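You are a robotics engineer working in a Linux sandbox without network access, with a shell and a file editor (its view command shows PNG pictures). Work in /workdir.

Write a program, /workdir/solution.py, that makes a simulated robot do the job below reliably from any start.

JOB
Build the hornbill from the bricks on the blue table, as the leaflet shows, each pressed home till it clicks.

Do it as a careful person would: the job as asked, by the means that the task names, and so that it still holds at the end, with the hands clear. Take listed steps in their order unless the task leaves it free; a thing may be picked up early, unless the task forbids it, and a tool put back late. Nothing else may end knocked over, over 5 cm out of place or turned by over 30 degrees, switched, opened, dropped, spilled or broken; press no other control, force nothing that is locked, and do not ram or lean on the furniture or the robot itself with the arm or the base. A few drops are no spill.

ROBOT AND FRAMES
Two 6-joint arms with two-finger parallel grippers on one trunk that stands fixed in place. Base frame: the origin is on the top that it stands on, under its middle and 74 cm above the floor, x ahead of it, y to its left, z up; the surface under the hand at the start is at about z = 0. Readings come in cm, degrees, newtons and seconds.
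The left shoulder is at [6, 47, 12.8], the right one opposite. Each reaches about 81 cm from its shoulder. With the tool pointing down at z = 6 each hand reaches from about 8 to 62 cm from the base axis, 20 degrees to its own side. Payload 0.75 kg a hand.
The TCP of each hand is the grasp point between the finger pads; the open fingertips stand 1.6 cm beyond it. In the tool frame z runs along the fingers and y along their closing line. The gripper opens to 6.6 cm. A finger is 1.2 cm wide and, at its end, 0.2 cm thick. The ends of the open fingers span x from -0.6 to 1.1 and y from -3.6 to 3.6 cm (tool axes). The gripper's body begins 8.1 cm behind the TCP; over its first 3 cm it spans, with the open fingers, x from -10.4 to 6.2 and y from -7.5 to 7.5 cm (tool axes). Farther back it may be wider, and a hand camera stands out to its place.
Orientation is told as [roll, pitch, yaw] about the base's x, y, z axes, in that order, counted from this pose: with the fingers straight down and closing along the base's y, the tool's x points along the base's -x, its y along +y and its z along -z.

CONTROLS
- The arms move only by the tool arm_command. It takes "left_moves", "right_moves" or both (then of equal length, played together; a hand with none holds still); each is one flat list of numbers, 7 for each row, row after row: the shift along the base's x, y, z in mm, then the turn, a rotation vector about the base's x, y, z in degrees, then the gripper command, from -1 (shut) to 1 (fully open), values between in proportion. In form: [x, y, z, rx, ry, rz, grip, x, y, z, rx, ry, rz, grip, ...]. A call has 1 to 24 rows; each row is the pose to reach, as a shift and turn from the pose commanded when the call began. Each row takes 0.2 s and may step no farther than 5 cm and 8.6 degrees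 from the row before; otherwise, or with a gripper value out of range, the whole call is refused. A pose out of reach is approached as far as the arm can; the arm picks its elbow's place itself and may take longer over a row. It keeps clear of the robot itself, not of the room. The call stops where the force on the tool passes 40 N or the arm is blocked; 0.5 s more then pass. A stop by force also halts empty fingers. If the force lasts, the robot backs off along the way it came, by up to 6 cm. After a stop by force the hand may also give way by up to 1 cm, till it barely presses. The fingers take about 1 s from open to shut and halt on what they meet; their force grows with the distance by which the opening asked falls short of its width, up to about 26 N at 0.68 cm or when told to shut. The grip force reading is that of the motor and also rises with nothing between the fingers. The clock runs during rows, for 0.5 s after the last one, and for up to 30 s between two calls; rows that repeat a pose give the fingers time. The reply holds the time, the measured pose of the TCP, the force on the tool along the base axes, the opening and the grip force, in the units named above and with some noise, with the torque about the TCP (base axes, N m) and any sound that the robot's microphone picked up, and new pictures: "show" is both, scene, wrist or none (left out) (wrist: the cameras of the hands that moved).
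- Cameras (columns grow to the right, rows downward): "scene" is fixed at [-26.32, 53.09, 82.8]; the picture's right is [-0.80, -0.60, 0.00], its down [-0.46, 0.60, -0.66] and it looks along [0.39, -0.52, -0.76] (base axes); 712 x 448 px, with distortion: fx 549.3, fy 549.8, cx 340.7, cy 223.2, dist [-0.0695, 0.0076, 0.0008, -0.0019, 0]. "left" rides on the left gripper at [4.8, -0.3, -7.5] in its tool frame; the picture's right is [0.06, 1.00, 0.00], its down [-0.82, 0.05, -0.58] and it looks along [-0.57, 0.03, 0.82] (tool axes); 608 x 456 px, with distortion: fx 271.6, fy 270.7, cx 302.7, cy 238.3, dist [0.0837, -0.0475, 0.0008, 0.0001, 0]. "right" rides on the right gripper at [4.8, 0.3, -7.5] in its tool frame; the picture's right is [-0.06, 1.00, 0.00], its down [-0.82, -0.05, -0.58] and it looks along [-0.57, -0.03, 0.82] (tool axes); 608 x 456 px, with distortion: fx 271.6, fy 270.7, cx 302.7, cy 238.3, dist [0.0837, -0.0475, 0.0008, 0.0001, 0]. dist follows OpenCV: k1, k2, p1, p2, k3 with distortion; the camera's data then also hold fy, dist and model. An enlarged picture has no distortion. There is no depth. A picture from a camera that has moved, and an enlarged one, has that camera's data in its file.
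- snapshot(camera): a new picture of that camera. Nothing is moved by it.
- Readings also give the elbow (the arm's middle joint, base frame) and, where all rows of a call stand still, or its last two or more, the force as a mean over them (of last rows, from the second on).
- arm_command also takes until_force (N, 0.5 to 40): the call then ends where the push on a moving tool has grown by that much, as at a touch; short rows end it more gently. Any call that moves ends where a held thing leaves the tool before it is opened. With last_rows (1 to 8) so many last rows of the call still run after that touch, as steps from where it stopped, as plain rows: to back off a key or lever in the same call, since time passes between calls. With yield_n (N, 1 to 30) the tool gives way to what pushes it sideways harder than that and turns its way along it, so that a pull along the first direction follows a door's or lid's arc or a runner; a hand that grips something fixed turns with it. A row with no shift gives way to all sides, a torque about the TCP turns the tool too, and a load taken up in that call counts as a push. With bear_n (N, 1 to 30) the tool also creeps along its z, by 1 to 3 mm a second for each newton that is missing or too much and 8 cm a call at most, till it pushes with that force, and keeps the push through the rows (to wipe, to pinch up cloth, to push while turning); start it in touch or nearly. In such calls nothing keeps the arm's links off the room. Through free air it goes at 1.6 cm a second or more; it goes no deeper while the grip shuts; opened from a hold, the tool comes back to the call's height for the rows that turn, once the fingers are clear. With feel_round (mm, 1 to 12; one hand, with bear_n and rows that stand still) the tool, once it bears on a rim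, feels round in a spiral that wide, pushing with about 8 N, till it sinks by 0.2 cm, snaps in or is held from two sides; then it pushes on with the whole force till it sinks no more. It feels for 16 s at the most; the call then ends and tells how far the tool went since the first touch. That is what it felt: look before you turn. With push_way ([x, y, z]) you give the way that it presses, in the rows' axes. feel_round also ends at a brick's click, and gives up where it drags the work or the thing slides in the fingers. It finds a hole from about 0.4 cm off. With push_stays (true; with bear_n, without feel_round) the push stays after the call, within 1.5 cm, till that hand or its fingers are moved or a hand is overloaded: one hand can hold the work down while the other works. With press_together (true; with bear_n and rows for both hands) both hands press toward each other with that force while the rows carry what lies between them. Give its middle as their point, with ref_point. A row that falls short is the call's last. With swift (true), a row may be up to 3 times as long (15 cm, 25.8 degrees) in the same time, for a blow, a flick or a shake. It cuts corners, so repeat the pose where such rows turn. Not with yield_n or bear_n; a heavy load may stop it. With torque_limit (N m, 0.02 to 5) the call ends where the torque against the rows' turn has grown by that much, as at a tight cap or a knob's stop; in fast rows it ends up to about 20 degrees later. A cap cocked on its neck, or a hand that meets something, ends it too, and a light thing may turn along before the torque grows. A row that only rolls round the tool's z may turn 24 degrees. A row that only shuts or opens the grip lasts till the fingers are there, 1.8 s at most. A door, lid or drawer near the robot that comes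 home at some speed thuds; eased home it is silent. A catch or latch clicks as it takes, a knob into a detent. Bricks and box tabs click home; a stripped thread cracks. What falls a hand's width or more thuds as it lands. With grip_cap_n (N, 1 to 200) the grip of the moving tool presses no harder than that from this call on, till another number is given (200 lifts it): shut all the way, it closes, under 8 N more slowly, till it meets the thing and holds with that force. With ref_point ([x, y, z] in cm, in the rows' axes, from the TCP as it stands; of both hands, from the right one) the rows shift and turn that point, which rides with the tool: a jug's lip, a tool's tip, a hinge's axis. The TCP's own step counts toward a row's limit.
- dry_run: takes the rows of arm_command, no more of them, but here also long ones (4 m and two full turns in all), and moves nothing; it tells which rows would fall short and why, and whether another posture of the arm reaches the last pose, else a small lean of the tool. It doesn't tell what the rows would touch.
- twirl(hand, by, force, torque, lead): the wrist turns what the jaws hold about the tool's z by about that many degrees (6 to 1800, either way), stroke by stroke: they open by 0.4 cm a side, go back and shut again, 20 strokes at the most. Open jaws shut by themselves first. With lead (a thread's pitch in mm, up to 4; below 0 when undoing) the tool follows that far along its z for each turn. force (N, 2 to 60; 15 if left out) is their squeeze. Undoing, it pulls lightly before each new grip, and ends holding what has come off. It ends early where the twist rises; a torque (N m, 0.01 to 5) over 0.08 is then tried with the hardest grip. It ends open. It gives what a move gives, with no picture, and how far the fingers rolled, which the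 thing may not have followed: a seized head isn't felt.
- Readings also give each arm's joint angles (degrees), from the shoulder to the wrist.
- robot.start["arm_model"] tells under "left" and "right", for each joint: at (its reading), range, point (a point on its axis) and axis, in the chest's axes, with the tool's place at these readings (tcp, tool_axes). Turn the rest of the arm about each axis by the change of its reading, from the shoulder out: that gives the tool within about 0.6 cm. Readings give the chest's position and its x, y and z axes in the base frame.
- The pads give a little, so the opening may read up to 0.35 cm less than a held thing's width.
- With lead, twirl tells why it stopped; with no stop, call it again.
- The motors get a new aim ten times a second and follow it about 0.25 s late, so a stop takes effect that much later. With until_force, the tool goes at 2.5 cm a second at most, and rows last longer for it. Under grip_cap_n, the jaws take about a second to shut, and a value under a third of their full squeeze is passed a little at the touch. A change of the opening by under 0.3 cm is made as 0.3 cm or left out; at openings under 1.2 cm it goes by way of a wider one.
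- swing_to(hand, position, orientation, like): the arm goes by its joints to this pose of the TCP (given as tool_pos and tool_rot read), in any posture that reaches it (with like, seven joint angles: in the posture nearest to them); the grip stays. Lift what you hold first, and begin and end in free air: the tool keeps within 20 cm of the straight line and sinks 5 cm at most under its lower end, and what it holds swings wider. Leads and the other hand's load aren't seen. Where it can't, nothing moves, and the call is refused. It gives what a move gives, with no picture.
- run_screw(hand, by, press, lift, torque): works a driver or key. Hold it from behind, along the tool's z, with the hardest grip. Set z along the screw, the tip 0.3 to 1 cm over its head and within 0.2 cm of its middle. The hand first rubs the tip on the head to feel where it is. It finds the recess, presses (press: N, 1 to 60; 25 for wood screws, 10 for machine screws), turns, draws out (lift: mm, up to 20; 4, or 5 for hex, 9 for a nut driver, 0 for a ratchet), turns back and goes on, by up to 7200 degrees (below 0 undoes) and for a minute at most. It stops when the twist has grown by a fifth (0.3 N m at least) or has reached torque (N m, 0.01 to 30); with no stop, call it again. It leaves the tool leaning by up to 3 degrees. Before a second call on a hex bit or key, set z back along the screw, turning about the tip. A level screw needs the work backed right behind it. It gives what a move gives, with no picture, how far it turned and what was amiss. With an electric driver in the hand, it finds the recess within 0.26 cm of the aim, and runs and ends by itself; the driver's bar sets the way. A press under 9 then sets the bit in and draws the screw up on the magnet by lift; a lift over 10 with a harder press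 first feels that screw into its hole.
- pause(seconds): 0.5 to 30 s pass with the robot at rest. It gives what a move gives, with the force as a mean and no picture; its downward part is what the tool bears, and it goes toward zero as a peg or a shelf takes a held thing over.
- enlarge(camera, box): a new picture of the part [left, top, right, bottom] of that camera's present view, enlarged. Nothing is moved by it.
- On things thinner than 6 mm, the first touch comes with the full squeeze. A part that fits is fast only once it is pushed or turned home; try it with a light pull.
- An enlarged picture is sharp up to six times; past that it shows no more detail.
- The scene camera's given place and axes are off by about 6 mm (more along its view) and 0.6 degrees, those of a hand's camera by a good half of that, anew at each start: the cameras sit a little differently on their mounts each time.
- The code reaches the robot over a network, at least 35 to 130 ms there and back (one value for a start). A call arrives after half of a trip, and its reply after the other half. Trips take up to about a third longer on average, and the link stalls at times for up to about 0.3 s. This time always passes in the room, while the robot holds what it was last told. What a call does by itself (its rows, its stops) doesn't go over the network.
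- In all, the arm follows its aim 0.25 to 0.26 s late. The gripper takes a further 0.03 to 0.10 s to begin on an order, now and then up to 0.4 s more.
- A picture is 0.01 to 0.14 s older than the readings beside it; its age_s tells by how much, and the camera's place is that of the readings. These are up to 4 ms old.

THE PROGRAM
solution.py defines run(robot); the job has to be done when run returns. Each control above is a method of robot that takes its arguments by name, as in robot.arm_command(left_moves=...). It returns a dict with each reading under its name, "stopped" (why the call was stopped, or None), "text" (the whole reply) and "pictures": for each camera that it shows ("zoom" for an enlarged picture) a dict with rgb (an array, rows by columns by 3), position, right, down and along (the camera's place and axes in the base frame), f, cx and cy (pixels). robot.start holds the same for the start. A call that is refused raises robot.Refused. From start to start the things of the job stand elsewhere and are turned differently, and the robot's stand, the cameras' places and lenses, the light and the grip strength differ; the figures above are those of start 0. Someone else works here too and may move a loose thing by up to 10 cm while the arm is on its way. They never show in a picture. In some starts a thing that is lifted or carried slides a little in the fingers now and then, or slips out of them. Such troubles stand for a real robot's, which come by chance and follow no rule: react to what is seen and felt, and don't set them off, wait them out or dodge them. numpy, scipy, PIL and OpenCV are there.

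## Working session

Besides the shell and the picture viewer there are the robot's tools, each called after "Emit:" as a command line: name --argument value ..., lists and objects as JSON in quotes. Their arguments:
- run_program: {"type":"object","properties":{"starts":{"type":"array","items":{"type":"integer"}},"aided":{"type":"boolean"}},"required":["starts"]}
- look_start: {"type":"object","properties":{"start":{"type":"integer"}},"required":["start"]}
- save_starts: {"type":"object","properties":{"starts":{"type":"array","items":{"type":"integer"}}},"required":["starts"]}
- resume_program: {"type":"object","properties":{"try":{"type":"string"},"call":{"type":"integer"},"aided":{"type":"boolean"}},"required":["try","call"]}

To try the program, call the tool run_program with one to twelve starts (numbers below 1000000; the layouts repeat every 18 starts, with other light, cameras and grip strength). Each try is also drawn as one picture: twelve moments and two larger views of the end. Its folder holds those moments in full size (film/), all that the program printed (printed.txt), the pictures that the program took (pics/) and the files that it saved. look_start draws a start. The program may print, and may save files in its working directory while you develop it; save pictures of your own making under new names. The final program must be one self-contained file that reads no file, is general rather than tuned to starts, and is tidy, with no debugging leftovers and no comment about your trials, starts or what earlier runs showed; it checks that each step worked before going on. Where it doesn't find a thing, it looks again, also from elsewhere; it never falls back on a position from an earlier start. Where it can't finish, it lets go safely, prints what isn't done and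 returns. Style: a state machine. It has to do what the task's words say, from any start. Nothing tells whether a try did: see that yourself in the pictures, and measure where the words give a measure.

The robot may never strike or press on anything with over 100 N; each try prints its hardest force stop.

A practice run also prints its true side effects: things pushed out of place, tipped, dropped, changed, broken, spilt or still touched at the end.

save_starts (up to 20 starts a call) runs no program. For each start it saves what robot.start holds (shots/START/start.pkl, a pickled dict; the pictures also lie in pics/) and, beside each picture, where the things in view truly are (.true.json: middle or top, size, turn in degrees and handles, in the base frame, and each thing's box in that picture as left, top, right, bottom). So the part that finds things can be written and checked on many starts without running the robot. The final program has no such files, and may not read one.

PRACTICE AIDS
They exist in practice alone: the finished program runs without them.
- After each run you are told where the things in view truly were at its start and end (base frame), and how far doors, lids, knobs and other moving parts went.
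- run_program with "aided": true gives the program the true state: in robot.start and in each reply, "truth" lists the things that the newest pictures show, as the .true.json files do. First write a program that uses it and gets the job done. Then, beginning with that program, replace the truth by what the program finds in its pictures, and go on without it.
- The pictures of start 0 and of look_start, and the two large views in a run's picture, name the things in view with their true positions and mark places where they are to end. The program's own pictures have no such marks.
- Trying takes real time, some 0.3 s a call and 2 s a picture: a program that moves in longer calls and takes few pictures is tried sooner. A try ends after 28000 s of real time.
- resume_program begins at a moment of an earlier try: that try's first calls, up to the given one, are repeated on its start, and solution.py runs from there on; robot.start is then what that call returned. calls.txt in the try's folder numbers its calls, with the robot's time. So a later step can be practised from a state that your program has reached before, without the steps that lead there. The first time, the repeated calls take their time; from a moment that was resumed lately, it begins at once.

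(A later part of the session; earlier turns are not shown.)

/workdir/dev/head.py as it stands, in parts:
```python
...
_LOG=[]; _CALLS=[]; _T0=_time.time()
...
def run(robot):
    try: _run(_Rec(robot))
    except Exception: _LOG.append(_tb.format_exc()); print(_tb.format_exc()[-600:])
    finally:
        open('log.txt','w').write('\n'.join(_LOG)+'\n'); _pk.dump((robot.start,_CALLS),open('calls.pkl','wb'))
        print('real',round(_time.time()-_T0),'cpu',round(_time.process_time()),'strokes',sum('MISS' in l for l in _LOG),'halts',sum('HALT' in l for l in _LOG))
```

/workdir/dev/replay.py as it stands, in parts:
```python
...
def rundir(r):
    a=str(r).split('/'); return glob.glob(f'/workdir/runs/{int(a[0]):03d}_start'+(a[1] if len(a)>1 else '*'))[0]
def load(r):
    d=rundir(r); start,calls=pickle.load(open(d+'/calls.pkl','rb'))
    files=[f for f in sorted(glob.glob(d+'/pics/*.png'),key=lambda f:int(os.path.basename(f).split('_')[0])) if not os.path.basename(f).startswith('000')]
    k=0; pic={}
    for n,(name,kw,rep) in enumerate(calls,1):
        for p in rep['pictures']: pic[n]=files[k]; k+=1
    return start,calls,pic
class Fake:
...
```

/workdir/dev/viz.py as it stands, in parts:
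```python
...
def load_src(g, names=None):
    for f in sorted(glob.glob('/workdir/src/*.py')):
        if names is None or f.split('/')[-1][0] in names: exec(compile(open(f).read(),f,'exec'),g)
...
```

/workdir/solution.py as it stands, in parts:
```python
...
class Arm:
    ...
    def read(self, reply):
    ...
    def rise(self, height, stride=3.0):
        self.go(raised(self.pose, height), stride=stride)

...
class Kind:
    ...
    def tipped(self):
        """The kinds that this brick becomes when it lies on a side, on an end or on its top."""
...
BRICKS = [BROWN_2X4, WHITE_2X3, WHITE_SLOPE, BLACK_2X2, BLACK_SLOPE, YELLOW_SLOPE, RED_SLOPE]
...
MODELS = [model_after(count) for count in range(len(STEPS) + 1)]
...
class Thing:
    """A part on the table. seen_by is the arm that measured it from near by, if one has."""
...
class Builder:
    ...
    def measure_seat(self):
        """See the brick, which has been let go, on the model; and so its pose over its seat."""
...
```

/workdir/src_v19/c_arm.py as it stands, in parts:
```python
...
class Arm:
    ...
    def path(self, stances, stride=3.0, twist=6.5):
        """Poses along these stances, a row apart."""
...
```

```bash
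cd /workdir && sed -n 300,580p src/f_job.py; cat dev/head.py dev/sum.py dev/replay.py dev/ed.py
```

```text
        for arm in self.arms:
            self.arm = arm
            for inward in (0, 30):
                if self.eyes[arm].calibrate():
                    break
                arm.go(self.station(arm, inward, 24))
            self.park()
        self.find_leaflet(self.scene)
        return self.survey

    def survey(self):
        """Look for what is missing: with the scene camera, then with the hands from place to place."""
        self.park()
        self.take_stock(self.scene)
        arms = sorted(self.arms, key=lambda arm: arm is not self.arm)
        for arm, station in ((arm, station) for half in (STATIONS[:3], STATIONS[3:]) for arm in arms for station in half):
            if self.is_all_found():
                break
            spot = self.station(arm, *station, height=24)
            if self.table.strain(arm, [spot], FULL_GAP, self.table.obstacles()) < 1:
                self.work_with(arm)
                self.travel(spot, FULL_GAP)
                for camera in (self.scene, self.eyes[arm]):
                    if self.table.leaflet is None:
                        self.find_leaflet(camera)
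                    self.take_stock(camera)
        self.surveyed = True
        if self.table.model and (self.candidates() or self.table.built == len(STEPS)):
            return self.choose
        self.trouble = f"the {self.step.kind.name if self.table.model else 'base plate'} wasn't found"
        return None

    def choose(self):
        """Decide which brick to take next, with which arm, and how."""
        table = self.table
        if table.built == len(STEPS):
            return None
        if self.hold is not None:
            return self.deliver
        wanted = self.candidates()
        if not wanted or not table.model:
            table.bricks = [brick for brick in table.bricks if brick.kind.colour != self.step.kind.colour]
            return self.survey

        def least_cost(brick, built):
            return min([cost for cost, _, _ in table.pickings(brick, built=built)] + [99])

        near = [brick for brick in table.bricks if brick not in wanted and brick.distance_to(table.model.place[:, 3]) < 17]
        walled_in = [brick for brick in near if least_cost(brick, table.built + 1) > max(3, least_cost(brick, table.built) + 2)]
        in_the_way = [brick for brick in table.bricks if brick not in wanted
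                      and min(brick.distance_to(other.place[:, 3]) for other in wanted) < 7]
        for bricks in (walled_in, wanted, in_the_way):
            options = [(cost + 0.3 * (arm is not self.arm) + 0.5 * (arm is not brick.seen_by), brick, arm, grip)
                       for brick in bricks
                       for cost, arm, grip in table.pickings(brick, self.step if brick.kind is self.step.kind else None)]
            for cost, brick, arm, grip in sorted(options, key=lambda option: option[0])[:60]:
                self.work_with(arm)
                here, there = arm.stance(arm.pose), arm.stance(grip)
                legs = [here, *(np.r_[end[0], 30, 16, end[3:]] for end in (here, there)), arm.stance(backed(grip, LOOK_BACK)), there]
                if arm.can_take(arm.path(legs, 15, 60)):
                    note("plan", brick.kind.name, arm.side, cost, there, "WALLED" * (bricks is walled_in), "INWAY" * (bricks is in_the_way), "TIPPED" * (brick.kind.upright is not brick.kind))  # dev
                    self.brick, self.grip = brick, grip
                    if table.model.seen_by is not arm and self.seating_hold(brick.kind, inverse(grip) @ brick.place) is not None:
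                        return self.view_model
                    return self.grasp if brick.seen_by is arm else self.approach
        self.trouble = f"the {self.step.kind.name} can't be reached"
        return None

    def view_model(self):
        """Look at the whole model from above, with the hand turned as it will be at the seat."""
        arm, table, model = self.arm, self.table, self.table.model
        hold = self.seating_hold(self.brick.kind, inverse(self.grip) @ self.brick.place)
        over = pose((model.place @ self.step.seat @ inverse(hold))[:3, :3], model.place[:3, 3])
        spots = [(0.3 * abs(ahead - 3) + 0.3 * (16 - height), raised(over, height) @ pose(pos=(ahead, 0, 0)))
                 for ahead in (3, 1.5, 4.5) for height in (16, 14, 12)]
        self.travel(min(spots, key=lambda spot: spot[0] + table.strain(arm, spot[1:], FULL_GAP, table.obstacles()))[1], FULL_GAP)
        if self.locate(model):
            return self.choose
        table.model = None
        return self.survey

    def approach(self):
        """Go over the brick and see where exactly it is."""
        brick = self.brick
        self.travel(backed(self.grip, LOOK_BACK), opening_for(brick.kind, inverse(brick.place) @ self.grip))
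        if self.locate(brick):
            return self.choose
        self.table.bricks.remove(brick)
        if any(mirage.distance_to(brick.place[:, 3]) < 3 for mirage in self.taboo):
            self.mirages.append(brick)
        self.taboo.append(brick)
        return self.survey

    def grasp(self):
        """Go down round the brick by sight, shut the fingers and lift it."""
        arm, brick, camera = self.arm, self.brick, self.eyes[self.arm]
        on_brick = inverse(brick.place) @ self.grip
        self.travel(backed(self.grip, AIM_BACK), opening_for(brick.kind, on_brick))
        for attempt in range(5):
            place = self.sight(brick, camera.look(camera.WORK_BOX), 1.5)
            if place is None:
                brick.seen_by = None
                arm.go(backed(arm.pose, 3))
                return self.choose
            self.learn(brick, brick.kind, place)
            goal = brick.place @ on_brick
            off = carry(inverse(goal), arm.pose[:3, 3])
            note("  off", off)  # dev
            if attempt == 4 or np.abs(off * (1, 0.5, 1)).max() < 0.16 + 0.03 * attempt:
                break
            if attempt == 0:
                arm.go(goal, [arm.stance(backed(goal, max(-off[2], 0)))] * int(norm(off[:2]) > 0.4), stride=0.7)
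            else:
                arm.believe(0.7)
                arm.stroke(goal)
        arm.set_fingers(0)
        hold = squared(brick.kind, inverse(arm.pose) @ brick.place)
        note("  gap", arm.gap)  # dev
        if abs(np.ptp(carry(hold, brick.kind.hull)[:, 1]) - 0.2 - arm.gap) > 0.5:
            arm.set_fingers(opening_for(brick.kind, on_brick))
            arm.go(backed(arm.pose, 4))
            brick.seen_by = None
            return self.choose
        self.hold, arm.heard = hold, ""
        self.table.bricks.remove(brick)
        arm.rise(max(2.5, CARRY_HEIGHT - arm.pose[2, 3]), stride=1.5)
        self.measure_hold(camera.look(camera.WORK_BOX))
        return self.deliver

    def deliver(self):
        """Decide whether the held brick goes onto its seat, or first back onto the table."""
        hold = self.seating_hold(self.brick.kind, self.hold)
        if hold is None or self.table.model.seen_by is not self.arm:
            return self.put_down
        self.hold = hold
        return self.fit_on

    def put_down(self):
        """Put the held brick down, upright, where it can be taken well."""
        self.taboo.append(self.brick)
        grip = self.table.resting_grip(self.arm, self.brick.kind, self.hold, self.taboo)
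        if grip is None:
            self.trouble = f"there is no room to put the {self.brick.kind.name} down"
            return None
        self.taboo.append(Thing(self.brick.kind, grip))
        self.lower(grip)
        return self.choose

    def fit_on(self):
        """Bring the brick over its seat and set it onto the studs, stroke by stroke, by sight."""
        arm, model, step = self.arm, self.table.model, self.step

        def grip_for(along, height):
            return model.place @ step.seat @ pose(pos=(along * step.beside, 0, height)) @ inverse(self.hold)

        if norm(arm.pose[:3, 3] - grip_for(0, 0)[:3, 3]) > 1.5:
            self.travel(grip_for(0.8, HOVER))
        landed = False
        for stroke in range(MOST_STROKES):
            seen = self.measure_miss()
            aside, height = norm(self.miss[:2, 3]), self.miss[2, 3]
            if "click" in arm.heard or (height < STUD_TOP - 0.035 and aside < 0.15):
                return self.press
            if not seen or not list(holds_for(step, self.hold)):
                break
            if landed and height < STUD_TOP + 0.06 and aside < 0.05:
                return self.press
            if stroke == 0 and height > 2:
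                self.learn(model, model.kind, model.place)
            on_neighbour = step.beside and self.miss[0, 3] < 0 and BRICK_H - 0.2 < height < BRICK_H + STUD_TOP + 0.2
            touching = on_neighbour or height < STUD_TOP + 0.06
            share = 0.6 if landed and aside < 0.3 else 1.0
            arm.believe(np.array([share, share, 0 if touching else 1, share, share, share]))
            away = model.place[:3, :3] @ step.seat[:3, 0] * 0.4 * step.beside
            landed = height < 1.6
            if landed:
                arm.stroke(grip_for(0, STUD_TOP + 0.1), away, 0.3)
            else:
                arm.stroke(grip_for(0.5, STUD_TOP + 0.5), away)
        arm.rise(max(0.5, grip_for(0, HOVER)[2, 3] - arm.pose[2, 3]), stride=1.2)
        if not seen:
            model.seen_by = None
        return self.put_down

    def press(self):
        """Press the held brick home."""
        self.push_home(self.miss[2, 3], PUSHES)
        self.measure_miss()
        if "click" in self.arm.heard or self.miss[2, 3] < STUD_TOP - 0.08:
            return self.release
        return self.fit_on

    def release(self):
        """Let go and draw back; if the model has come up with the brick, first set it down."""
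        arm = self.arm
        lifted = (arm.pose @ self.hold @ inverse(self.step.seat))[2, 3]
        if lifted > 0.6:
            arm.rise(-lifted, stride=0.6)
        self.hold = None
        arm.set_fingers(5.0)
        arm.rise(3.2, stride=1.0)
        return self.inspect

    def inspect(self):
        """Check by ear and eye that the brick sits home."""
        table, clicked = self.table, "click" in self.arm.heard
        seen = self.measure_seat()
        if not seen:
            self.arm.rise(3)
            seen = self.measure_seat()
        if not clicked:
            if not seen or norm(self.miss[:2, 3]) > 0.15:
                return self.dropped
            if self.tamps < MOST_TAMPS:
                return self.tamp
            if self.miss[2, 3] > 0.08:
                self.trouble = f"the {self.step.kind.name} doesn't go home"
                return None
        table.built += 1
        table.model.kind, table.model.seen_by = MODELS[table.built], self.arm if seen else None
        self.states, self.tamps, self.taboo = 0, 0, []
        return self.choose

    def tamp(self):
        """Press the brick home with the tips of the shut fingers."""
        arm, step, self.tamps = self.arm, self.step, self.tamps + 1
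        top = carry(self.table.model.place @ step.seat, (step.kind.grip, 0, BRICK_H + STUD_H + max(self.miss[2, 3], 0)))
        goal = pose(turn_onto(arm.pose[:3, 2], -UP) @ arm.pose[:3, :3], top)
        arm.go(raised(goal, 2.5))
        arm.set_fingers(0)
        arm.go(raised(goal, 1.0), stride=0.5)
        arm.believe()
        arm.stroke(goal, depth=0.6)
        try:
            self.push_home(np.clip(self.miss[2, 3], 0, 0.3), TAMPS)
        except Halted:
            arm.ease()
        arm.go(raised(goal, 1.7), stride=1.0)
        arm.set_fingers(5.0)
        return self.inspect

    def dropped(self):
        """The brick has left the fingers: open them and look for it."""
        arm, self.hold = self.arm, None
        arm.set_fingers(FULL_GAP)
        arm.rise(max(2.0, 15 - arm.pose[2, 3]))
        self.take_stock(self.eyes[arm])
        return self.choose if self.is_all_found() else self.survey

    def recover(self):
        """After a move that ended early, get clear and decide anew."""
        arm = self.arm
        arm.set_fingers(arm.opening)
        if self.hold is not None:
            return self.release if "click" in arm.heard else self.choose
        arm.rise(3)
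        if self.brick:
            self.brick.seen_by = None
        return self.choose if self.surveyed else self.prepare

    def leave(self):
        """Put down what is held, take the hands away and tell how it stands."""
        try:
            if self.hold is not None:
                grip = self.table.resting_grip(self.arm, self.brick.kind, self.hold, [])
                self.lower(self.grip if grip is None else grip)
            self.park()
        except (Halted, self.robot.Refused) as halt:
            print("The hand couldn't get clear:", halt)
        if self.table.built == len(STEPS):
            print("The hornbill is built.")
        else:
            print(f"Not done: {self.trouble}. Still to go on:", ", ".join(step.kind.name for step in STEPS[self.table.built:]))


def run(robot):
    Builder(robot).run()

# ---- dev only
import pickle as _pk, traceback as _tb, time as _time
_LOG=[]; _CALLS=[]; _T0=_time.time()
def note(*a):
    def f(x):
        if isinstance(x,np.ndarray): return '['+' '.join(f'{v:.2f}' for v in x.ravel())+']'
        if isinstance(x,(float,np.floating)): return f'{x:.2f}'
        return str(x)
    _LOG.append(f'{len(_CALLS):4d} '+' '.join(f(x) for x in a))
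class _Rec:
    def __init__(s,r): s.r=r; s.start=r.start; s.Refused=r.Refused
    def __getattr__(s,n):
        def call(**k):
            rep=getattr(s.r,n)(**k); c=dict(rep); c['pictures']={p:{a:b for a,b in d.items() if a!='rgb'} for p,d in rep.get('pictures',{}).items()}
            _CALLS.append((n,k,c))
            if n=='arm_command':
                e=[l for l in rep['text'].split('\n') if not l.startswith(('left_','right_','chest','time','stops so','heard: click','left joints allow','right joints allow'))]
                if e: note('   >>',e)
            return rep
        return call
_run=run
def run(robot):
    try: _run(_Rec(robot))
    except Exception: _LOG.append(_tb.format_exc()); print(_tb.format_exc()[-600:])
    finally:
        open('log.txt','w').write('\n'.join(_LOG)+'\n'); _pk.dump((robot.start,_CALLS),open('calls.pkl','wb'))
        print('real',round(_time.time()-_T0),'cpu',round(_time.process_time()),'strokes',sum('MISS' in l for l in _LOG),'halts',sum('HALT' in l for l in _LOG))
"""sum.py RUN START [lo hi]: compact log"""
import sys,glob,re
d=glob.glob(f'/workdir/runs/{int(sys.argv[1]):03d}_start{sys.argv[2]}')[0]
lo,hi=(int(sys.argv[3]),int(sys.argv[4])) if len(sys.argv)>4 else (0,10**9)
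out=[];cur='';strokes=0
short={'prepare':'prep','survey':'SURV','choose':'','approach':'app','grasp':'gr','deliver':'','view_model':'vm','fit_on':'fit','press':'pr','release':'','inspect':'','put_down':'PUT','dropped':'DROP','recover':'REC'}
built=None;plan=''
for l in open(d+'/log.txt'):
    m=re.match(r'\s*(\d+) (.*)',l)
    if not m: out.append(l.rstrip()); continue
    n,t=int(m[1]),m[2].strip()
    if not lo<=n<=hi: continue
    w=t.split()
    if w[0]=='state':
        if w[3]!=built: out.append(cur); cur=f'[{n}] step {int(w[3])+1}:'; built=w[3]
        s=short.get(w[1],w[1])
        if s: cur+=f' {s}'+(f'@{n}' if s.isupper() else '')
    elif w[0]=='plan':
        p=w[1][:3]+w[2]+w[3][0]+'/'+w[4][0].upper()+('W' if 'WALLED' in t else '')+('I' if 'INWAY' in t else '')+('T' if 'TIPPED' in t else '')
        if p!=plan: cur+=f' <{p} {w[5]}>'
        plan=p
    elif w[0]=='MISS': cur+='.'
    elif w[0]=='push' and 'click' in t: cur+=f' click{w[1]}'
    elif w[0]=='HALT': cur+=f' HALT@{n}('+t[5:].replace('stopped in ','').replace('; the commanded pose is now the measured one','')[:60].strip()+')'
    elif w[0]=='HOME': cur+=' H'+w[1]+'/'+w[4].rstrip(']')+('' if 'True' in t else ' NOCLICK')
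out.append(cur)
for o in out:
    if o: print(o if len(o)<700 else o[:500]+' …… '+o[-150:])
"""replay(run, upto): run that try's own solution.py on its recorded replies; returns (globals, builder, last view pictures)"""
import glob,pickle,sys,os,cv2,numpy as np
np.set_printoptions(precision=2, suppress=True, linewidth=170)
class Stop(BaseException): pass
def rundir(r):
    a=str(r).split('/'); return glob.glob(f'/workdir/runs/{int(a[0]):03d}_start'+(a[1] if len(a)>1 else '*'))[0]
def load(r):
    d=rundir(r); start,calls=pickle.load(open(d+'/calls.pkl','rb'))
    files=[f for f in sorted(glob.glob(d+'/pics/*.png'),key=lambda f:int(os.path.basename(f).split('_')[0])) if not os.path.basename(f).startswith('000')]
    k=0; pic={}
    for n,(name,kw,rep) in enumerate(calls,1):
        for p in rep['pictures']: pic[n]=files[k]; k+=1
    return start,calls,pic
class Fake:
    class Refused(Exception): pass
    def __init__(s,r,upto):
        s.start,s.calls,s.pic=load(r); s.n=0; s.upto=upto
    def __getattr__(s,name):
        def call(**k):
            if s.n>=s.upto or s.n>=len(s.calls): raise Stop
            nm,kw,rep=s.calls[s.n]; s.n+=1
            assert nm==name,(s.n,nm,name)
            for p in rep['pictures']: rep['pictures'][p]['rgb']=cv2.imread(s.pic[s.n])[:,:,::-1].copy()
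            return rep
        return call
def replay(r,upto,src=None,talk=False):
    """stops just before call upto+1 ... with the picture of call upto+1 given by picture(r,upto+1)"""
    g={}; code=open(src or rundir(r)+'/solution.py').read().split('# ---- dev only')[0]
    exec(compile(code,'sol','exec'),g); fk=Fake(r,upto)
    g['note']=(lambda *a: print(fk.n,*[np.round(x,2) if isinstance(x,(np.ndarray,float)) else x for x in a])) if talk else (lambda *a:None)
    b=g['Builder'](fk)
    try: b.run()
    except Stop: pass
    fk.upto=10**9
    return g,b,fk
if __name__=='__main__':   # pictures of calls: replay.py run out cols width call call ...
    _,_,pic=load(sys.argv[1]); ims=[]; cols,w=int(sys.argv[3]),int(sys.argv[4])
    ns=[]
    for a in sys.argv[5:]:
        if '-' in a: lo,hi=map(int,a.split('-')); ns+=[n for n in pic if lo<=n<=hi]
        else: ns.append(int(a))
    for n in ns:
        im=cv2.imread(pic[n]); im=cv2.resize(im,(w,w*3//4),interpolation=cv2.INTER_AREA); cv2.putText(im,str(n),(4,16),0,0.55,(0,0,255),1,cv2.LINE_AA); ims.append(im)
    while len(ims)%cols: ims.append(np.zeros_like(ims[0]))
    cv2.imwrite(sys.argv[2],np.vstack([np.hstack(ims[i:i+cols]) for i in range(0,len(ims),cols)]))
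def sub(f,a,b,c=1):
    f='/workdir/src/'+f if '/' not in f else f
    s=open(f).read(); assert s.count(a)>=1,(f,a); open(f,'w').write(s.replace(a,b) if c==0 else s.replace(a,b,c))
def block(f,a,b,new):
    """replace from the text a up to (not including) the text b"""
    f='/workdir/src/'+f if '/' not in f else f
    s=open(f).read(); i=s.index(a); j=len(s) if b is None else s.index(b,i+1); open(f,'w').write(s[:i]+new+s[j:])
```

```bash
cd /workdir && ls runs | tail -8; for s in 4 7; do echo == $s; grep -n -i "pop" runs/019_start$s/log.txt | cut -c1-200; done; python - <<'E'
import sys; sys.path.insert(0,'dev')
from replay import load
import numpy as np
np.set_printoptions(precision=2,suppress=True,linewidth=200)
for r in ('19/4','19/7','19/0','19/9'):
    st,calls,pic=load(r)
    print('=====',r)
    for n,(name,kw,rep) in enumerate(calls,1):
        h=rep.get('heard')
        if h and name=='arm_command':
            side='left' if 'left_moves' in kw else 'right'
            print(n,h,side,rep[side+'_wrist_force'],rep[side+'_moment'],rep[side+'_tool_pos'],rep[side+'_tool_rot'])
E
```

```text
018_start0
018_start4
018_start7
018_start9
019_start0
019_start4
019_start7
019_start9
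== 4
224: 202    >> ['heard: pop']
271: 235    >> ['heard: pop']
== 7
476: 407    >> ['heard: pop']
===== 19/4
73 click right [0.7, 1.4, 22.0] [-0.13, -0.33, -0.08] [22.84, -11.0, 3.11] [2.4, -1.1, 68.1]
106 click right [1.1, 3.0, 25.9] [-0.25, 0.21, 0.04] [21.27, -15.66, 2.89] [1.8, -2.0, 68.7]
139 click right [1.0, 2.0, 18.8] [0.02, -0.04, 0.0] [22.89, -10.65, 4.87] [2.0, -0.4, 69.5]
201 click right [-0.3, 1.2, 15.2] [0.05, -0.06, -0.04] [21.72, -13.97, 4.91] [1.8, -0.6, 70.4]
202 pop right [-0.6, -0.8, -0.4] [0.27, -0.02, -0.14] [21.71, -14.07, 4.94] [1.7, -0.4, 70.6]
234 click right [0.2, 3.9, 19.1] [0.02, -0.21, -0.07] [22.97, -10.11, 6.82] [2.0, -0.5, 70.0]
235 pop right [1.0, 1.7, -2.2] [0.1, -0.04, -0.06] [22.93, -10.33, 6.87] [1.9, 0.1, 70.3]
292 click right [-0.6, -1.0, 8.3] [-0.21, 0.05, 0.05] [22.05, -12.9, 7.43] [0.8, -1.2, 69.0]
323 click right [-0.5, 1.4, 18.4] [0.08, -0.05, -0.01] [22.72, -11.66, 8.92] [1.9, 0.7, 69.9]
379 click right [-0.1, 2.1, 12.0] [-0.27, -0.07, -0.06] [23.22, -10.14, 8.93] [2.4, 0.1, 71.0]
440 click right [0.8, 2.3, 13.0] [-0.09, 0.03, 0.02] [22.99, -11.24, 10.66] [2.1, -0.3, 70.8]
===== 19/7
68 click right [0.2, 1.1, 23.3] [0.19, 0.17, -0.14] [18.02, -11.53, 3.02] [-1.9, 1.6, 55.6]
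140 click right [1.7, 2.2, 12.1] [-0.11, -0.07, -0.02] [15.83, -14.93, 2.89] [1.7, -7.2, -123.8]
178 click right [-0.4, 0.7, 18.0] [0.43, 0.0, 0.0] [18.81, -10.62, 5.18] [-2.0, 0.3, 56.2]
207 click right [2.5, 3.6, 14.7] [-0.09, -0.08, -0.12] [16.37, -14.38, 4.92] [2.3, -1.6, -123.5]
236 click right [-0.4, 1.9, 14.8] [0.27, 0.12, -0.02] [19.24, -10.25, 6.74] [-2.1, 1.7, 55.7]
296 click right [1.0, 2.1, 15.3] [0.09, -0.05, 0.01] [17.21, -13.26, 6.69] [2.0, -2.5, -123.8]
365 click right [1.1, 3.2, 23.7] [-0.1, 0.06, -0.06] [18.07, -12.08, 8.55] [1.4, -1.0, -122.6]
406 click right [0.8, 3.0, 12.0] [0.03, 0.19, 0.0] [19.5, -10.43, 8.64] [-2.5, 2.2, 56.7]
407 pop right [0.0, -0.9, -1.1] [0.02, 0.0, -0.07] [19.51, -10.67, 8.66] [-2.8, 2.7, 56.8]
463 click right [0.6, 0.5, 3.0] [-0.11, -0.01, 0.08] [18.51, -12.16, 11.01] [2.1, -1.8, -123.1]
===== 19/0
66 click right [-1.3, -1.2, 19.9] [0.24, 0.01, -0.19] [29.37, -2.03, 2.68] [-1.8, 0.7, 36.3]
97 click right [0.6, -1.1, 13.9] [0.18, -0.03, -0.09] [24.8, -5.38, 2.85] [2.1, -0.8, -144.3]
127 click right [-0.1, 3.6, 21.7] [-0.01, 0.03, -0.18] [29.81, -1.95, 5.0] [-0.6, 1.0, 37.0]
170 click left [2.5, -5.1, 22.5] [0.16, -0.11, 0.1] [25.98, -4.1, 4.75] [-0.4, -1.3, -145.3]
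198 click left [2.0, -5.5, 13.8] [0.04, 0.03, 0.02] [30.15, -0.88, 6.58] [0.7, 0.9, 34.5]
232 click left [2.3, -2.5, 11.3] [0.05, -0.07, 0.05] [27.11, -2.75, 6.65] [-0.8, -0.8, -146.1]
276 click right [1.7, 4.0, 18.0] [-0.05, 0.0, -0.01] [28.31, -2.35, 8.43] [0.4, 0.0, -143.4]
363 click left [-0.9, -0.3, 6.4] [-0.21, 0.08, 0.02] [30.78, 0.08, 8.61] [-0.1, 1.2, 33.7]
397 click left [2.3, -4.6, 22.9] [-0.05, -0.1, 0.0] [29.46, -0.51, 10.54] [-1.7, -0.5, -146.6]
===== 19/9
55 click right [-1.2, -0.2, 22.3] [0.09, 0.05, -0.09] [39.36, -6.18, 2.84] [0.5, 1.5, 122.4]
86 click right [4.3, 4.2, 14.7] [-0.21, 0.22, -0.09] [42.18, -10.45, 2.83] [-0.5, -1.2, -57.4]
117 click right [-2.4, -2.1, 23.7] [0.19, -0.28, -0.04] [38.57, -5.33, 4.94] [0.5, 2.1, 123.2]
147 click right [1.3, 3.3, 23.8] [-0.15, 0.03, -0.05] [41.21, -9.23, 4.84] [-0.8, -0.5, -56.4]
192 click right [-2.5, -2.1, 21.1] [0.17, 0.13, -0.09] [38.24, -4.99, 6.61] [0.0, 1.6, 124.0]
195 pop, click right [-0.7, 0.3, 0.3] [-0.02, -0.04, -0.03] [38.24, -4.93, 6.64] [0.0, 1.5, 124.3]
236 click right [2.7, 3.7, 24.9] [0.02, 0.2, -0.05] [40.38, -8.05, 6.73] [0.6, -1.1, -56.5]
294 click right [4.3, 5.7, 15.2] [0.06, -0.01, -0.09] [39.35, -6.78, 8.74] [-0.7, -1.2, -56.2]
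321 click right [-2.5, -4.9, 5.9] [0.23, -0.25, -0.08] [37.32, -4.24, 8.7] [0.4, 1.9, 126.0]
383 click right [-1.3, -2.1, 7.7] [0.18, -0.21, -0.1] [38.11, -5.7, 10.75] [-1.1, -1.3, -54.6]
```

```bash
cd /workdir && sed -n '/^ 21[0-9]/,/^ 30[0-9]/p' runs/019_start4/log.txt | cut -c1-170 | head -150
```

```text
 210 seen right black 2x2 brick [0.00 0.00 0.00] 0.89 [21.69 2.05 0.02] 53.94 0.17
 210 learn black 2x2 brick [-0.23 -0.22 -1.29] lean [-2.09 0.45 0.00] -0.14
 210 state choose right 4
 211 plan black 2x2 brick right 0.00 [72.27 51.50 0.75 -18.33 0.00 0.00]   
 211 state grasp right 4
 214   sight 0.91 [0.07 0.10 0.01 0.37 0.05 -0.31]
 214 learn black 2x2 brick [0.07 0.08 -0.31] lean [-2.26 0.78 0.00] -0.15
 214   off [-0.01 -0.41 -3.51]
 216   sight 0.88 [0.02 -0.01 0.02 0.10 -0.17 -0.17]
 216 learn black 2x2 brick [0.02 -0.01 -0.17] lean [-2.12 0.93 0.00] -0.17
 216   off [0.13 0.53 0.24]
 218   sight 0.92 [0.12 -0.02 -0.01 0.07 0.15 0.07]
 218 learn black 2x2 brick [0.12 -0.02 0.07] lean [-2.29 0.95 0.00] -0.16
 218   off [0.09 0.02 -0.14]
 219   gap 3.05
 221   hold 0.91 [0.01 0.00 0.06 -0.20 -0.08 -0.49] [-0.14 -0.00 0.66]
 221 state deliver right 4
 221 state fit_on right 4
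 224   hold 0.89 [-0.00 -0.00 0.00 0.10 -0.11 0.08] [-0.14 0.00 0.66]
 224   sight 0.82 [-0.18 -0.05 0.04 -0.32 0.15 0.29]
 224   MISS [5.20 -1.67 46.37] [1.21 -1.55 0.12] F [2.60 5.80 0.20] lag [1.76 4.19 6.62]
 224 learn green base plate [0.03 0.08 -0.00] lean [-2.23 0.48 0.00] -0.16
 226   hold 0.88 [0.01 -0.00 -0.01 -0.01 0.14 0.05] [-0.14 0.00 0.65]
 226   sight 0.82 [0.04 -0.04 -0.03 -0.40 0.04 -0.21]
 226   MISS [-0.87 2.24 8.78] [0.02 0.07 -0.40] F [0.40 1.30 2.50] lag [-1.89 0.03 -0.70]
 228   hold 0.87 [0.00 0.00 -0.00 -0.09 0.03 -0.02] [-0.14 -0.00 0.65]
 228   sight 0.82 [0.01 0.03 -0.02 0.08 -0.02 -0.03]
 228   MISS [0.19 1.19 4.03] [-0.11 -0.19 0.17] F [1.60 -0.10 10.10] lag [-0.89 0.84 1.86]
 230   hold 0.88 [-0.00 -0.00 0.00 0.07 0.00 -0.01] [-0.14 0.00 0.65]
 230   sight 0.81 [-0.05 -0.05 0.05 0.03 -0.08 -0.07]
 230   MISS [0.13 0.06 2.75] [0.09 -0.15 -0.15] F [0.40 1.30 7.20] lag [-0.64 -0.41 1.23]
 230 state press right 4
 231   push 10 [0.60 2.30 8.50] 0.21 
 232   push 15 [2.00 3.20 10.50] 0.02 
 233   push 20 [-0.60 1.30 13.60] -0.03 
 234   push 25 [0.20 3.90 19.10] -0.06 click
 235    >> ['heard: pop']
 236   hold 0.84 [-0.00 0.00 -0.00 -0.05 -0.19 0.03] [-0.14 -0.00 0.65]
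 236   sight 0.81 [-0.07 -0.30 -0.00 -0.07 0.13 0.24]
 236   MISS [0.03 0.08 -0.04] [-0.05 0.27 0.16] F [1.00 1.70 -2.20] lag [-0.42 -2.37 0.53]
 236 state release right 4
 238 state inspect right 4
 239   sight 0.83 [-0.02 -0.01 -0.04 0.04 -0.13 0.15]
 239   HOME 0.83 [0.10 0.00 -0.25] [-0.32 0.09 0.11] True
 239 state choose right 5
 243 plan black 2x2 slope left 4.80 [-55.64 42.24 0.75 4.77 0.00 0.00]   
 243 state approach left 5
 247 seen left black 2x2 slope [0.00 0.00 0.00] 0.92 [30.35 12.09 0.03] -47.81 0.73
 247 learn black 2x2 slope [0.36 0.19 3.06] lean [1.20 0.34 0.00] 0.10
 247 state choose left 5
 248 plan black 2x2 slope left 4.00 [-55.10 42.29 0.75 7.29 -0.00 -0.00]   
 248 state grasp left 5
 251   sight 0.88 [0.06 -0.04 0.05 0.34 -0.07 0.17]
 251 learn black 2x2 slope [0.06 -0.06 0.17] lean [0.94 0.11 0.00] 0.04
 251   off [0.24 0.46 -3.48]
 253   sight 0.94 [0.03 0.04 -0.02 -0.13 -0.25 0.08]
 253 learn black 2x2 slope [0.02 0.04 0.08] lean [0.81 0.36 0.00] 0.07
 253   off [0.11 -0.22 0.10]
 254   gap 3.05
 256   hold 0.95 [0.05 0.00 -0.01 0.29 -0.12 0.07] [-0.26 -0.01 0.57]
 256 state deliver left 5
 256 state put_down left 5
 256 spot cost 0.21
 259   hold 0.97 [-0.00 0.00 0.00 -0.03 0.01 0.01] [-0.26 -0.01 0.57]
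 261   down 0.27 [-2.70 5.80 4.60]
 262   down 0.72 [-3.80 6.00 10.90]
 265 state choose left 5
 269 plan black 2x2 slope right 0.98 [68.29 53.60 0.75 50.26 0.00 0.00]   
 269 state approach right 5
 273 seen right black 2x2 slope [0.00 0.00 0.00] 0.96 [25.50 2.53 -0.08] -66.01 0.31
 273 learn black 2x2 slope [-0.35 -0.12 -4.57] lean [-2.54 0.45 0.00] -0.08
 273 state choose right 5
 274 plan black 2x2 slope right 0.15 [68.58 53.37 0.75 45.41 0.00 0.00]   
 274 state grasp right 5
 277   sight 0.94 [0.00 0.01 0.02 0.27 -0.17 -0.31]
 277 learn black 2x2 slope [-0.01 -0.01 -0.31] lean [-2.48 0.76 0.00] -0.10
 277   off [0.26 -0.32 -3.36]
 279   sight 0.87 [0.01 0.03 0.04 -0.02 -0.16 -0.21]
 279 learn black 2x2 slope [0.00 0.03 -0.21] lean [-2.32 0.80 0.00] -0.14
 279   off [-0.11 0.09 -0.11]
 280   gap 3.05
 282   hold 0.83 [0.06 -0.00 0.30 0.05 -0.20 0.08] [-0.31 -0.00 0.99]
 282 state deliver right 5
 282 state fit_on right 5
 285   hold 0.82 [0.00 0.00 -0.00 -0.30 0.11 -0.10] [-0.31 -0.00 0.99]
 285   sight 0.83 [0.04 -0.09 0.01 -0.47 0.33 0.05]
 285   MISS [4.07 1.31 45.29] [1.35 1.17 0.46] F [-0.60 1.30 1.50] lag [3.19 3.12 5.59]
 285 learn green base plate [0.05 0.14 0.00] lean [-2.22 -0.02 0.00] -0.13
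 287   hold 0.80 [0.00 0.00 -0.00 0.04 0.00 0.07] [-0.31 0.00 0.98]
 287   sight 0.85 [0.05 -0.02 0.03 0.03 -0.13 -0.22]
 287   MISS [6.42 -1.41 10.55] [-0.21 -0.24 -0.60] F [1.70 0.70 2.80] lag [-1.45 -1.07 1.73]
 289   hold 0.72 [0.10 0.06 -0.13 -1.75 0.65 -0.78] [-0.40 0.04 0.86]
 289   sight 0.86 [-0.05 -0.01 -0.03 -0.13 -0.05 -0.25]
 289   MISS [0.98 -0.65 4.14] [-1.94 -0.22 0.97] F [0.20 -3.00 4.80] lag [-0.71 -0.03 0.60]
 291   hold 0.72 [0.01 -0.01 -0.00 0.51 0.25 0.46] [-0.40 0.03 0.86]
 291   sight 0.86 [0.12 0.14 -0.02 -0.04 -0.03 -0.96]
 291   MISS [0.98 -0.53 3.96] [0.72 -0.20 0.53] F [0.90 0.10 7.60] lag [-0.06 0.92 1.79]
 293   hold 0.70 [0.00 0.01 -0.01 -0.24 -0.04 -0.12] [-0.41 0.04 0.85]
 293   sight 0.87 [-0.02 -0.08 -0.01 0.01 -0.01 -0.39]
 293   MISS [1.04 -0.61 3.94] [-0.52 -0.16 0.56] F [-0.60 -1.00 8.30] lag [-1.15 -1.54 1.75]
 293 state press right 5
 295   hold 0.71 [-0.02 -0.04 0.05 1.06 0.17 0.18] [-0.38 0.01 0.90]
 295   sight 0.85 [0.00 -0.10 0.01 -0.02 0.03 0.32]
 295   MISS [0.81 -0.20 3.41] [0.66 -0.62 0.43] F [-0.50 1.00 -0.70] lag [0.11 -1.00 0.11]
 295 state release right 5
 297 state inspect right 5
 298   sight 0.75 [-0.04 0.02 0.02 0.29 0.00 0.25]
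 298   HOME 0.82 [-0.20 -0.09 1.83] [0.66 0.01 0.33] True
 298 state choose right 6
 299 plan black 2x2 brick right 0.50 [42.31 21.05 0.75 22.48 0.00 0.00]   
 299 state approach right 6
 302 seen right black 2x2 brick [0.00 0.00 0.00] 0.87 [21.28 -32.60 -0.10] 63.12 0.73
```

```bash
cd /workdir && cat > dev/resume.py <<'E'
"""resume.py RUN/START CALL EXPERIMENT.py : solution.py = present src + state of that try after CALL + experiment(b)"""
import sys,pickle,base64,zlib,glob,copy,numpy as np
sys.path.insert(0,'/workdir/dev')
from replay import *
r,upto,exp=sys.argv[1],int(sys.argv[2]),sys.argv[3]
g={}; code=open(rundir(r)+'/solution.py').read().split('# ---- dev only')[0]
exec(compile(code,'sol','exec'),g); fk=Fake(r,upto); g['note']=lambda *a:None
f0=g['Arm'].follow
def follow(s,*a,**k):
    keep=(s.aim,s.lead,s.opening); n=fk.n
    try: return f0(s,*a,**k)
    except Stop:
        if fk.n==n: s.aim,s.lead,s.opening=keep
        raise
g['Arm'].follow=follow
b=g['Builder'](fk)
try: b.run()
except Stop: pass
def who(x): return None if x is None else 'scene' if x is b.scene else x.side
def kind(k):
    if k in g['MODELS']: return ('M',g['MODELS'].index(k))
    return ('B',g['BRICKS'].index(k.upright),None if k.upright is k else k.upright.tipped().index(k))
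def thing(t): return None if t is None else (kind(t.kind),t.place,who(t.seen_by))
st={k:v for k,v in fk.start.items() if k!='pictures'}
st['pictures']={p:{**d,'rgb':np.zeros_like(d['rgb'])} for p,d in fk.start['pictures'].items()}
S=dict(start=st,arms=[{k:v for k,v in a.__dict__.items() if k not in('robot',)} for a in b.arms],mounts=[b.eyes[a].mount for a in b.arms],scene=b.scene.first.pose,
  bricks=[thing(t) for t in b.table.bricks],model=thing(b.table.model),leaflet=b.table.leaflet,built=b.table.built,arm=b.arm.side,
  brick=b.table.bricks.index(b.brick) if b.brick in b.table.bricks else thing(b.brick),grip=b.grip,hold=b.hold,miss=b.miss,surveyed=b.surveyed)
blob=base64.b64encode(zlib.compress(pickle.dumps(S))).decode()
src=''.join(open(f).read() for f in sorted(glob.glob('/workdir/src/*.py')))+open('/workdir/dev/head.py').read()
src+='''
import base64,zlib
def _restore(robot):
    S=_pk.loads(zlib.decompress(base64.b64decode("%s")))
    robot.start=S['start']; b=Builder(robot); side={a.side:a for a in b.arms}; side['scene']=b.scene; side[None]=None
    def kind(k): return MODELS[k[1]] if k[0]=='M' else BRICKS[k[1]] if k[2] is None else BRICKS[k[1]].tipped()[k[2]]
    def thing(t): return None if t is None else Thing(kind(t[0]),t[1],side[t[2]])
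    for a,d,m in zip(b.arms,S['arms'],S['mounts']): a.__dict__.update(d); b.eyes[a].mount=m
    b.scene.first.pose=S['scene']; t=b.table
    t.bricks=[thing(x) for x in S['bricks']]; t.model=thing(S['model']); t.leaflet=S['leaflet']; t.built=S['built']
    b.arm=side[S['arm']]; b.brick=t.bricks[S['brick']] if isinstance(S['brick'],int) else thing(S['brick'])
    b.grip,b.hold,b.miss,b.surveyed=S['grip'],S['hold'],S['miss'],S['surveyed']
    return b
def _run(robot): experiment(_restore(robot))
def say(b,*a):
    rep=_CALLS[-1][2]; s=b.arm.side
    print(*a,rep.get('heard') or '-','F',rep.get(s+'_wrist_force'),'M',rep.get(s+'_moment'),rep.get(s+'_tool_pos'),rep.get(s+'_tool_rot'),rep.get(s+'_finger_gap'))
''' % blob + open(exp).read()
open('/workdir/solution.py','w').write(src); print('ok',len(src),'built',b.table.built,'arm',b.arm.side)
E
mkdir -p dev/x && cat > dev/x/e1.py <<'E'
def experiment(b):
    a=b.arm
    r=b.robot.pause(seconds=2); a.read(r); say(b,'pause')
    home=a.aim
    for p in (21,17,13,9,6):
        a.follow([home]*2,pushes=[p+2,p]); say(b,'push',p)
    a.follow([home]*2,5.0,pushes=[6,6]); say(b,'open')
    a.lead=a.lead; b.hold=None
    a.rise(3.2,stride=1.0); say(b,'rise')
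    b.measure_seat(); print(_LOG[-1])
E
python dev/resume.py 19/4 234 dev/x/e1.py; head -5 runs/019_start4/calls.txt; sed -n '232,238p' runs/019_start4/calls.txt | cut -c1-200; ls runs/019_start4
```

```text
ok 100442 built 4 arm right
1 4.8 s arm_command
2 7.0 s arm_command
3 11.8 s arm_command
4 12.6 s arm_command
5 12.6 s enlarge
232 244.6 s arm_command
233 245.8 s arm_command
234 246.9 s arm_command
235 247.9 s arm_command
236 248.0 s enlarge
237 249.5 s arm_command
238 250.8 s arm_command
calls.pkl
calls.txt
film
film.png
log.txt
pics
printed.txt
solution.py
```

Emit:
resume_program --try "019_start4" --call 234

```text
start 4: the program ran to its end; ended at 257 s after 9 calls; force stops 0; side effects: none; picture: runs/020_start4/film.png
truly, at the start (base frame, cm): green base plate middle [22.9, -11.5, 0.5], turned -110.0 degrees; brown two-by-four brick middle [33.6, -15.6, 1.2], turned 72.0 degrees; white two-by-two sloped brick middle [29.8, 1.0, 1.2], turned -139.0 degrees; white two-by-three brick middle [27.7, -40.0, 1.2], turned 31.0 degrees; black two-by-two sloped brick middle [19.0, 11.2, 1.2], turned 5.0 degrees; black two-by-two brick middle [22.1, 2.0, 1.2], turned 145.0 degrees; black two-by-two sloped brick middle [30.4, 12.0, 1.2], turned -51.0 degrees; black two-by-two brick middle [21.6, -33.0, 1.2], turned -25.0 degrees; yellow two-by-three sloped brick middle [5.1, -11.1, 1.2], turned 15.0 degrees; red two-by-two sloped brick middle [8.0, 26.3, 1.2], turned 12.0 degrees; leaflet middle [50.2, -4.7, 13.3], turned -90.0 degrees
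truly, at the end (base frame, cm): green base plate middle [22.7, -12.0, 0.5], turned -108.0 degrees; brown two-by-four brick middle [22.7, -12.0, 1.8], turned 72.0 degrees; white two-by-two sloped brick middle [21.3, -16.6, 1.8], turned -108.0 degrees; white two-by-three brick middle [23.0, -11.3, 3.7], turned 73.0 degrees; black two-by-two sloped brick middle [21.8, -15.1, 3.8], turned -107.0 degrees; black two-by-two brick middle [23.2, -10.5, 5.7], turned 163.0 degrees; black two-by-two sloped brick middle [30.4, 12.0, 1.2], turned -51.0 degrees; black two-by-two brick middle [21.6, -33.0, 1.2], turned -25.0 degrees; yellow two-by-three sloped brick middle [5.1, -11.1, 1.2], turned 15.0 degrees; red two-by-two sloped brick middle [8.0, 26.3, 1.2], turned 12.0 degrees; leaflet middle [50.2, -4.7, 13.3], turned -90.0 degrees
pause - F [0.2, 5.8, 19.2] M [0.01, -0.23, -0.05] [22.97, -10.11, 6.83] [2.0, -0.5, 70.1] 3.05
push 21 - F [0.5, 2.4, 15.1] M [0.11, -0.21, -0.04] [22.97, -10.12, 6.83] [2.0, -0.5, 70.1] 3.05
push 17 - F [0.2, 1.8, 10.7] M [0.21, -0.19, -0.05] [22.97, -10.12, 6.83] [2.0, -0.5, 70.1] 3.05
push 13 - F [0.5, 0.7, 9.5] M [0.07, -0.11, 0.0] [22.94, -10.2, 6.84] [1.9, -0.2, 70.2] 3.05
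push 9 - F [0.0, 0.7, 5.0] M [0.13, -0.1, -0.04] [22.94, -10.2, 6.84] [1.9, -0.2, 70.2] 3.05
push 6 - F [0.5, 1.2, 3.0] M [0.16, -0.05, -0.01] [22.94, -10.21, 6.84] [1.9, -0.2, 70.2] 3.05
open - F [-0.1, -0.1, 0.2] M [0.07, 0.01, -0.02] [22.94, -10.31, 6.83] [1.9, 0.0, 70.2] 5.04
rise - F [0.0, -0.3, -3.5] M [0.09, 0.02, 0.04] [23.02, -10.33, 10.25] [1.8, 0.0, 69.7] 5.04
   9   HOME 0.88 [0.27 0.04 -0.11] [-0.29 -1.04 0.14] True
real 219 cpu 1 strokes 0 halts 0
```

```bash
cd /workdir && grep -h "push.*click" runs/018*/log.txt runs/019*/log.txt | awk '{print $3, $6, $7}' | tr -d ']' | sort -k3 -n | awk '{printf "%s/%s/%s  ", $1,$2,$3} END{print ""}'; awk '$1>=120 && $1<=142' runs/019_start7/log.txt | cut -c1-170
```

```text
20/13.00/-0.07  20/15.30/-0.06  25/19.10/-0.06  25/22.90/-0.06  29/20.30/-0.06  25/21.10/-0.05  32/23.70/-0.05  32/29.30/-0.05  15/11.30/-0.04  20/14.70/-0.04  15/12.00/-0.03  15/15.20/-0.03  20/14.80/-0.03  20/18.40/-0.03  25/22.30/-0.03  25/24.90/-0.03  29/22.00/-0.03  15/13.80/-0.02  20/14.00/-0.02  20/15.20/-0.02  25/19.90/-0.02  25/22.50/-0.02  25/23.80/-0.02  32/25.10/-0.02  32/25.90/-0.02  20/15.90/-0.01  29/23.70/-0.01  32/26.10/-0.01  10/5.90/-0.00  15/11.40/0.01  15/12.00/0.01  15/14.70/0.01  20/18.00/0.01  25/18.80/0.01  25/20.70/0.01  35/33.80/0.01  15/12.10/0.02  15/13.90/0.02  29/23.30/0.02  10/6.40/0.03  15/11.40/0.03  35/32.20/0.03  10/7.70/0.04  25/18.00/0.04  25/20.50/0.04  25/21.70/0.04  
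 123   hold 0.83 [0.02 -0.00 -0.01 0.06 0.35 0.05] [-0.25 0.01 0.67]
 123   sight 0.84 [-0.10 -0.11 0.05 -0.44 0.28 0.05]
 123   MISS [5.01 2.62 49.52] [0.41 -2.09 -0.03] F [0.00 0.20 2.10] lag [3.18 0.40 10.27]
 123 learn green base plate [0.02 0.02 0.00] lean [1.35 -1.93 0.00] -0.05
 125   hold 0.85 [0.00 0.00 -0.03 -0.08 -0.37 0.00] [-0.25 0.01 0.64]
 125   sight 0.82 [-0.08 0.05 -0.03 0.05 0.09 0.18]
 125   MISS [6.66 1.79 8.48] [0.17 -0.68 -0.79] F [-0.10 -0.80 1.00] lag [-0.03 -1.99 -1.11]
 127   hold 0.85 [-0.01 0.00 0.01 -0.03 -0.11 0.03] [-0.26 0.01 0.65]
 127   sight 0.81 [0.03 0.02 -0.05 -0.05 0.07 0.09]
 127   MISS [-0.11 0.72 4.28] [-0.33 0.33 0.07] F [-0.50 -1.30 6.70] lag [1.12 -0.11 1.99]
 129   hold 0.81 [0.09 0.00 -0.07 -0.60 6.58 0.52] [-0.23 0.01 0.56]
 129   sight 0.83 [0.31 0.47 -0.01 -0.10 0.04 -0.23]
 129   MISS [-1.38 -4.35 16.68] [-0.12 8.40 -0.15] F [-3.80 -5.80 26.50] lag [-0.39 7.52 14.06]
 131   hold 0.85 [0.01 0.01 -0.01 0.15 0.66 -0.22] [-0.23 0.00 0.55]
 131   sight 0.82 [-0.02 -0.00 0.12 0.23 0.05 0.08]
 131   MISS [10.82 1.89 4.38] [0.16 -0.88 0.28] F [-3.80 -6.50 24.00] lag [-1.85 -5.91 -3.67]
 132    >> ['stopped in row 13 (right hand): the force on the tool passed its limit at 40 N (the readings are from after the stop); the commanded pose is now the measured
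 132 HALT stopped in row 13 (right hand): the force on the tool passed its limit at 40 N (the readings are from after the stop); the commanded pose is now the measured on
 132 state recover right 1
 133 state choose right 1
 133 state deliver right 1
 133 state fit_on right 1
 134   hold 0.79 [-0.03 -0.00 0.02 0.07 -0.86 0.10] [-0.25 0.01 0.57]
 134   sight 0.84 [0.22 0.18 -0.04 -0.03 -0.04 0.04]
 134   MISS [5.34 -2.07 4.14] [-0.06 -0.95 -0.40] F [0.50 0.60 0.20] lag [0.00 0.00 0.00]
 136   hold 0.81 [0.00 0.00 -0.01 0.04 -0.15 -0.01] [-0.24 0.01 0.56]
 136   sight 0.85 [0.01 0.01 -0.01 -0.02 -0.04 0.03]
 136   MISS [0.02 0.73 4.44] [0.06 0.13 -0.34] F [-2.30 -3.40 12.90] lag [0.71 -0.35 2.23]
 138   hold 0.81 [0.00 0.00 -0.01 0.05 -0.06 -0.06] [-0.24 0.00 0.55]
 138   sight 0.84 [0.04 0.10 0.01 0.01 0.02 0.00]
 138   MISS [0.26 -0.03 2.92] [0.03 0.07 -0.08] F [-1.40 -1.50 9.80] lag [0.19 0.77 0.94]
 138 state press right 1
 139   push 10 [0.60 -0.20 8.10] 0.03 
 140   push 15 [1.70 2.20 12.10] 0.02 click
 142   hold 0.86 [-0.01 0.01 0.01 -0.20 -0.09 -0.20] [-0.25 -0.00 0.57]
 142   sight 0.82 [-0.01 -0.05 -0.01 -0.04 0.04 0.05]
 142   MISS [0.42 0.05 0.13] [0.12 -0.36 0.08] F [-0.70 -1.40 0.70] lag [-0.43 -0.45 -0.00]
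 142 state release right 1
```

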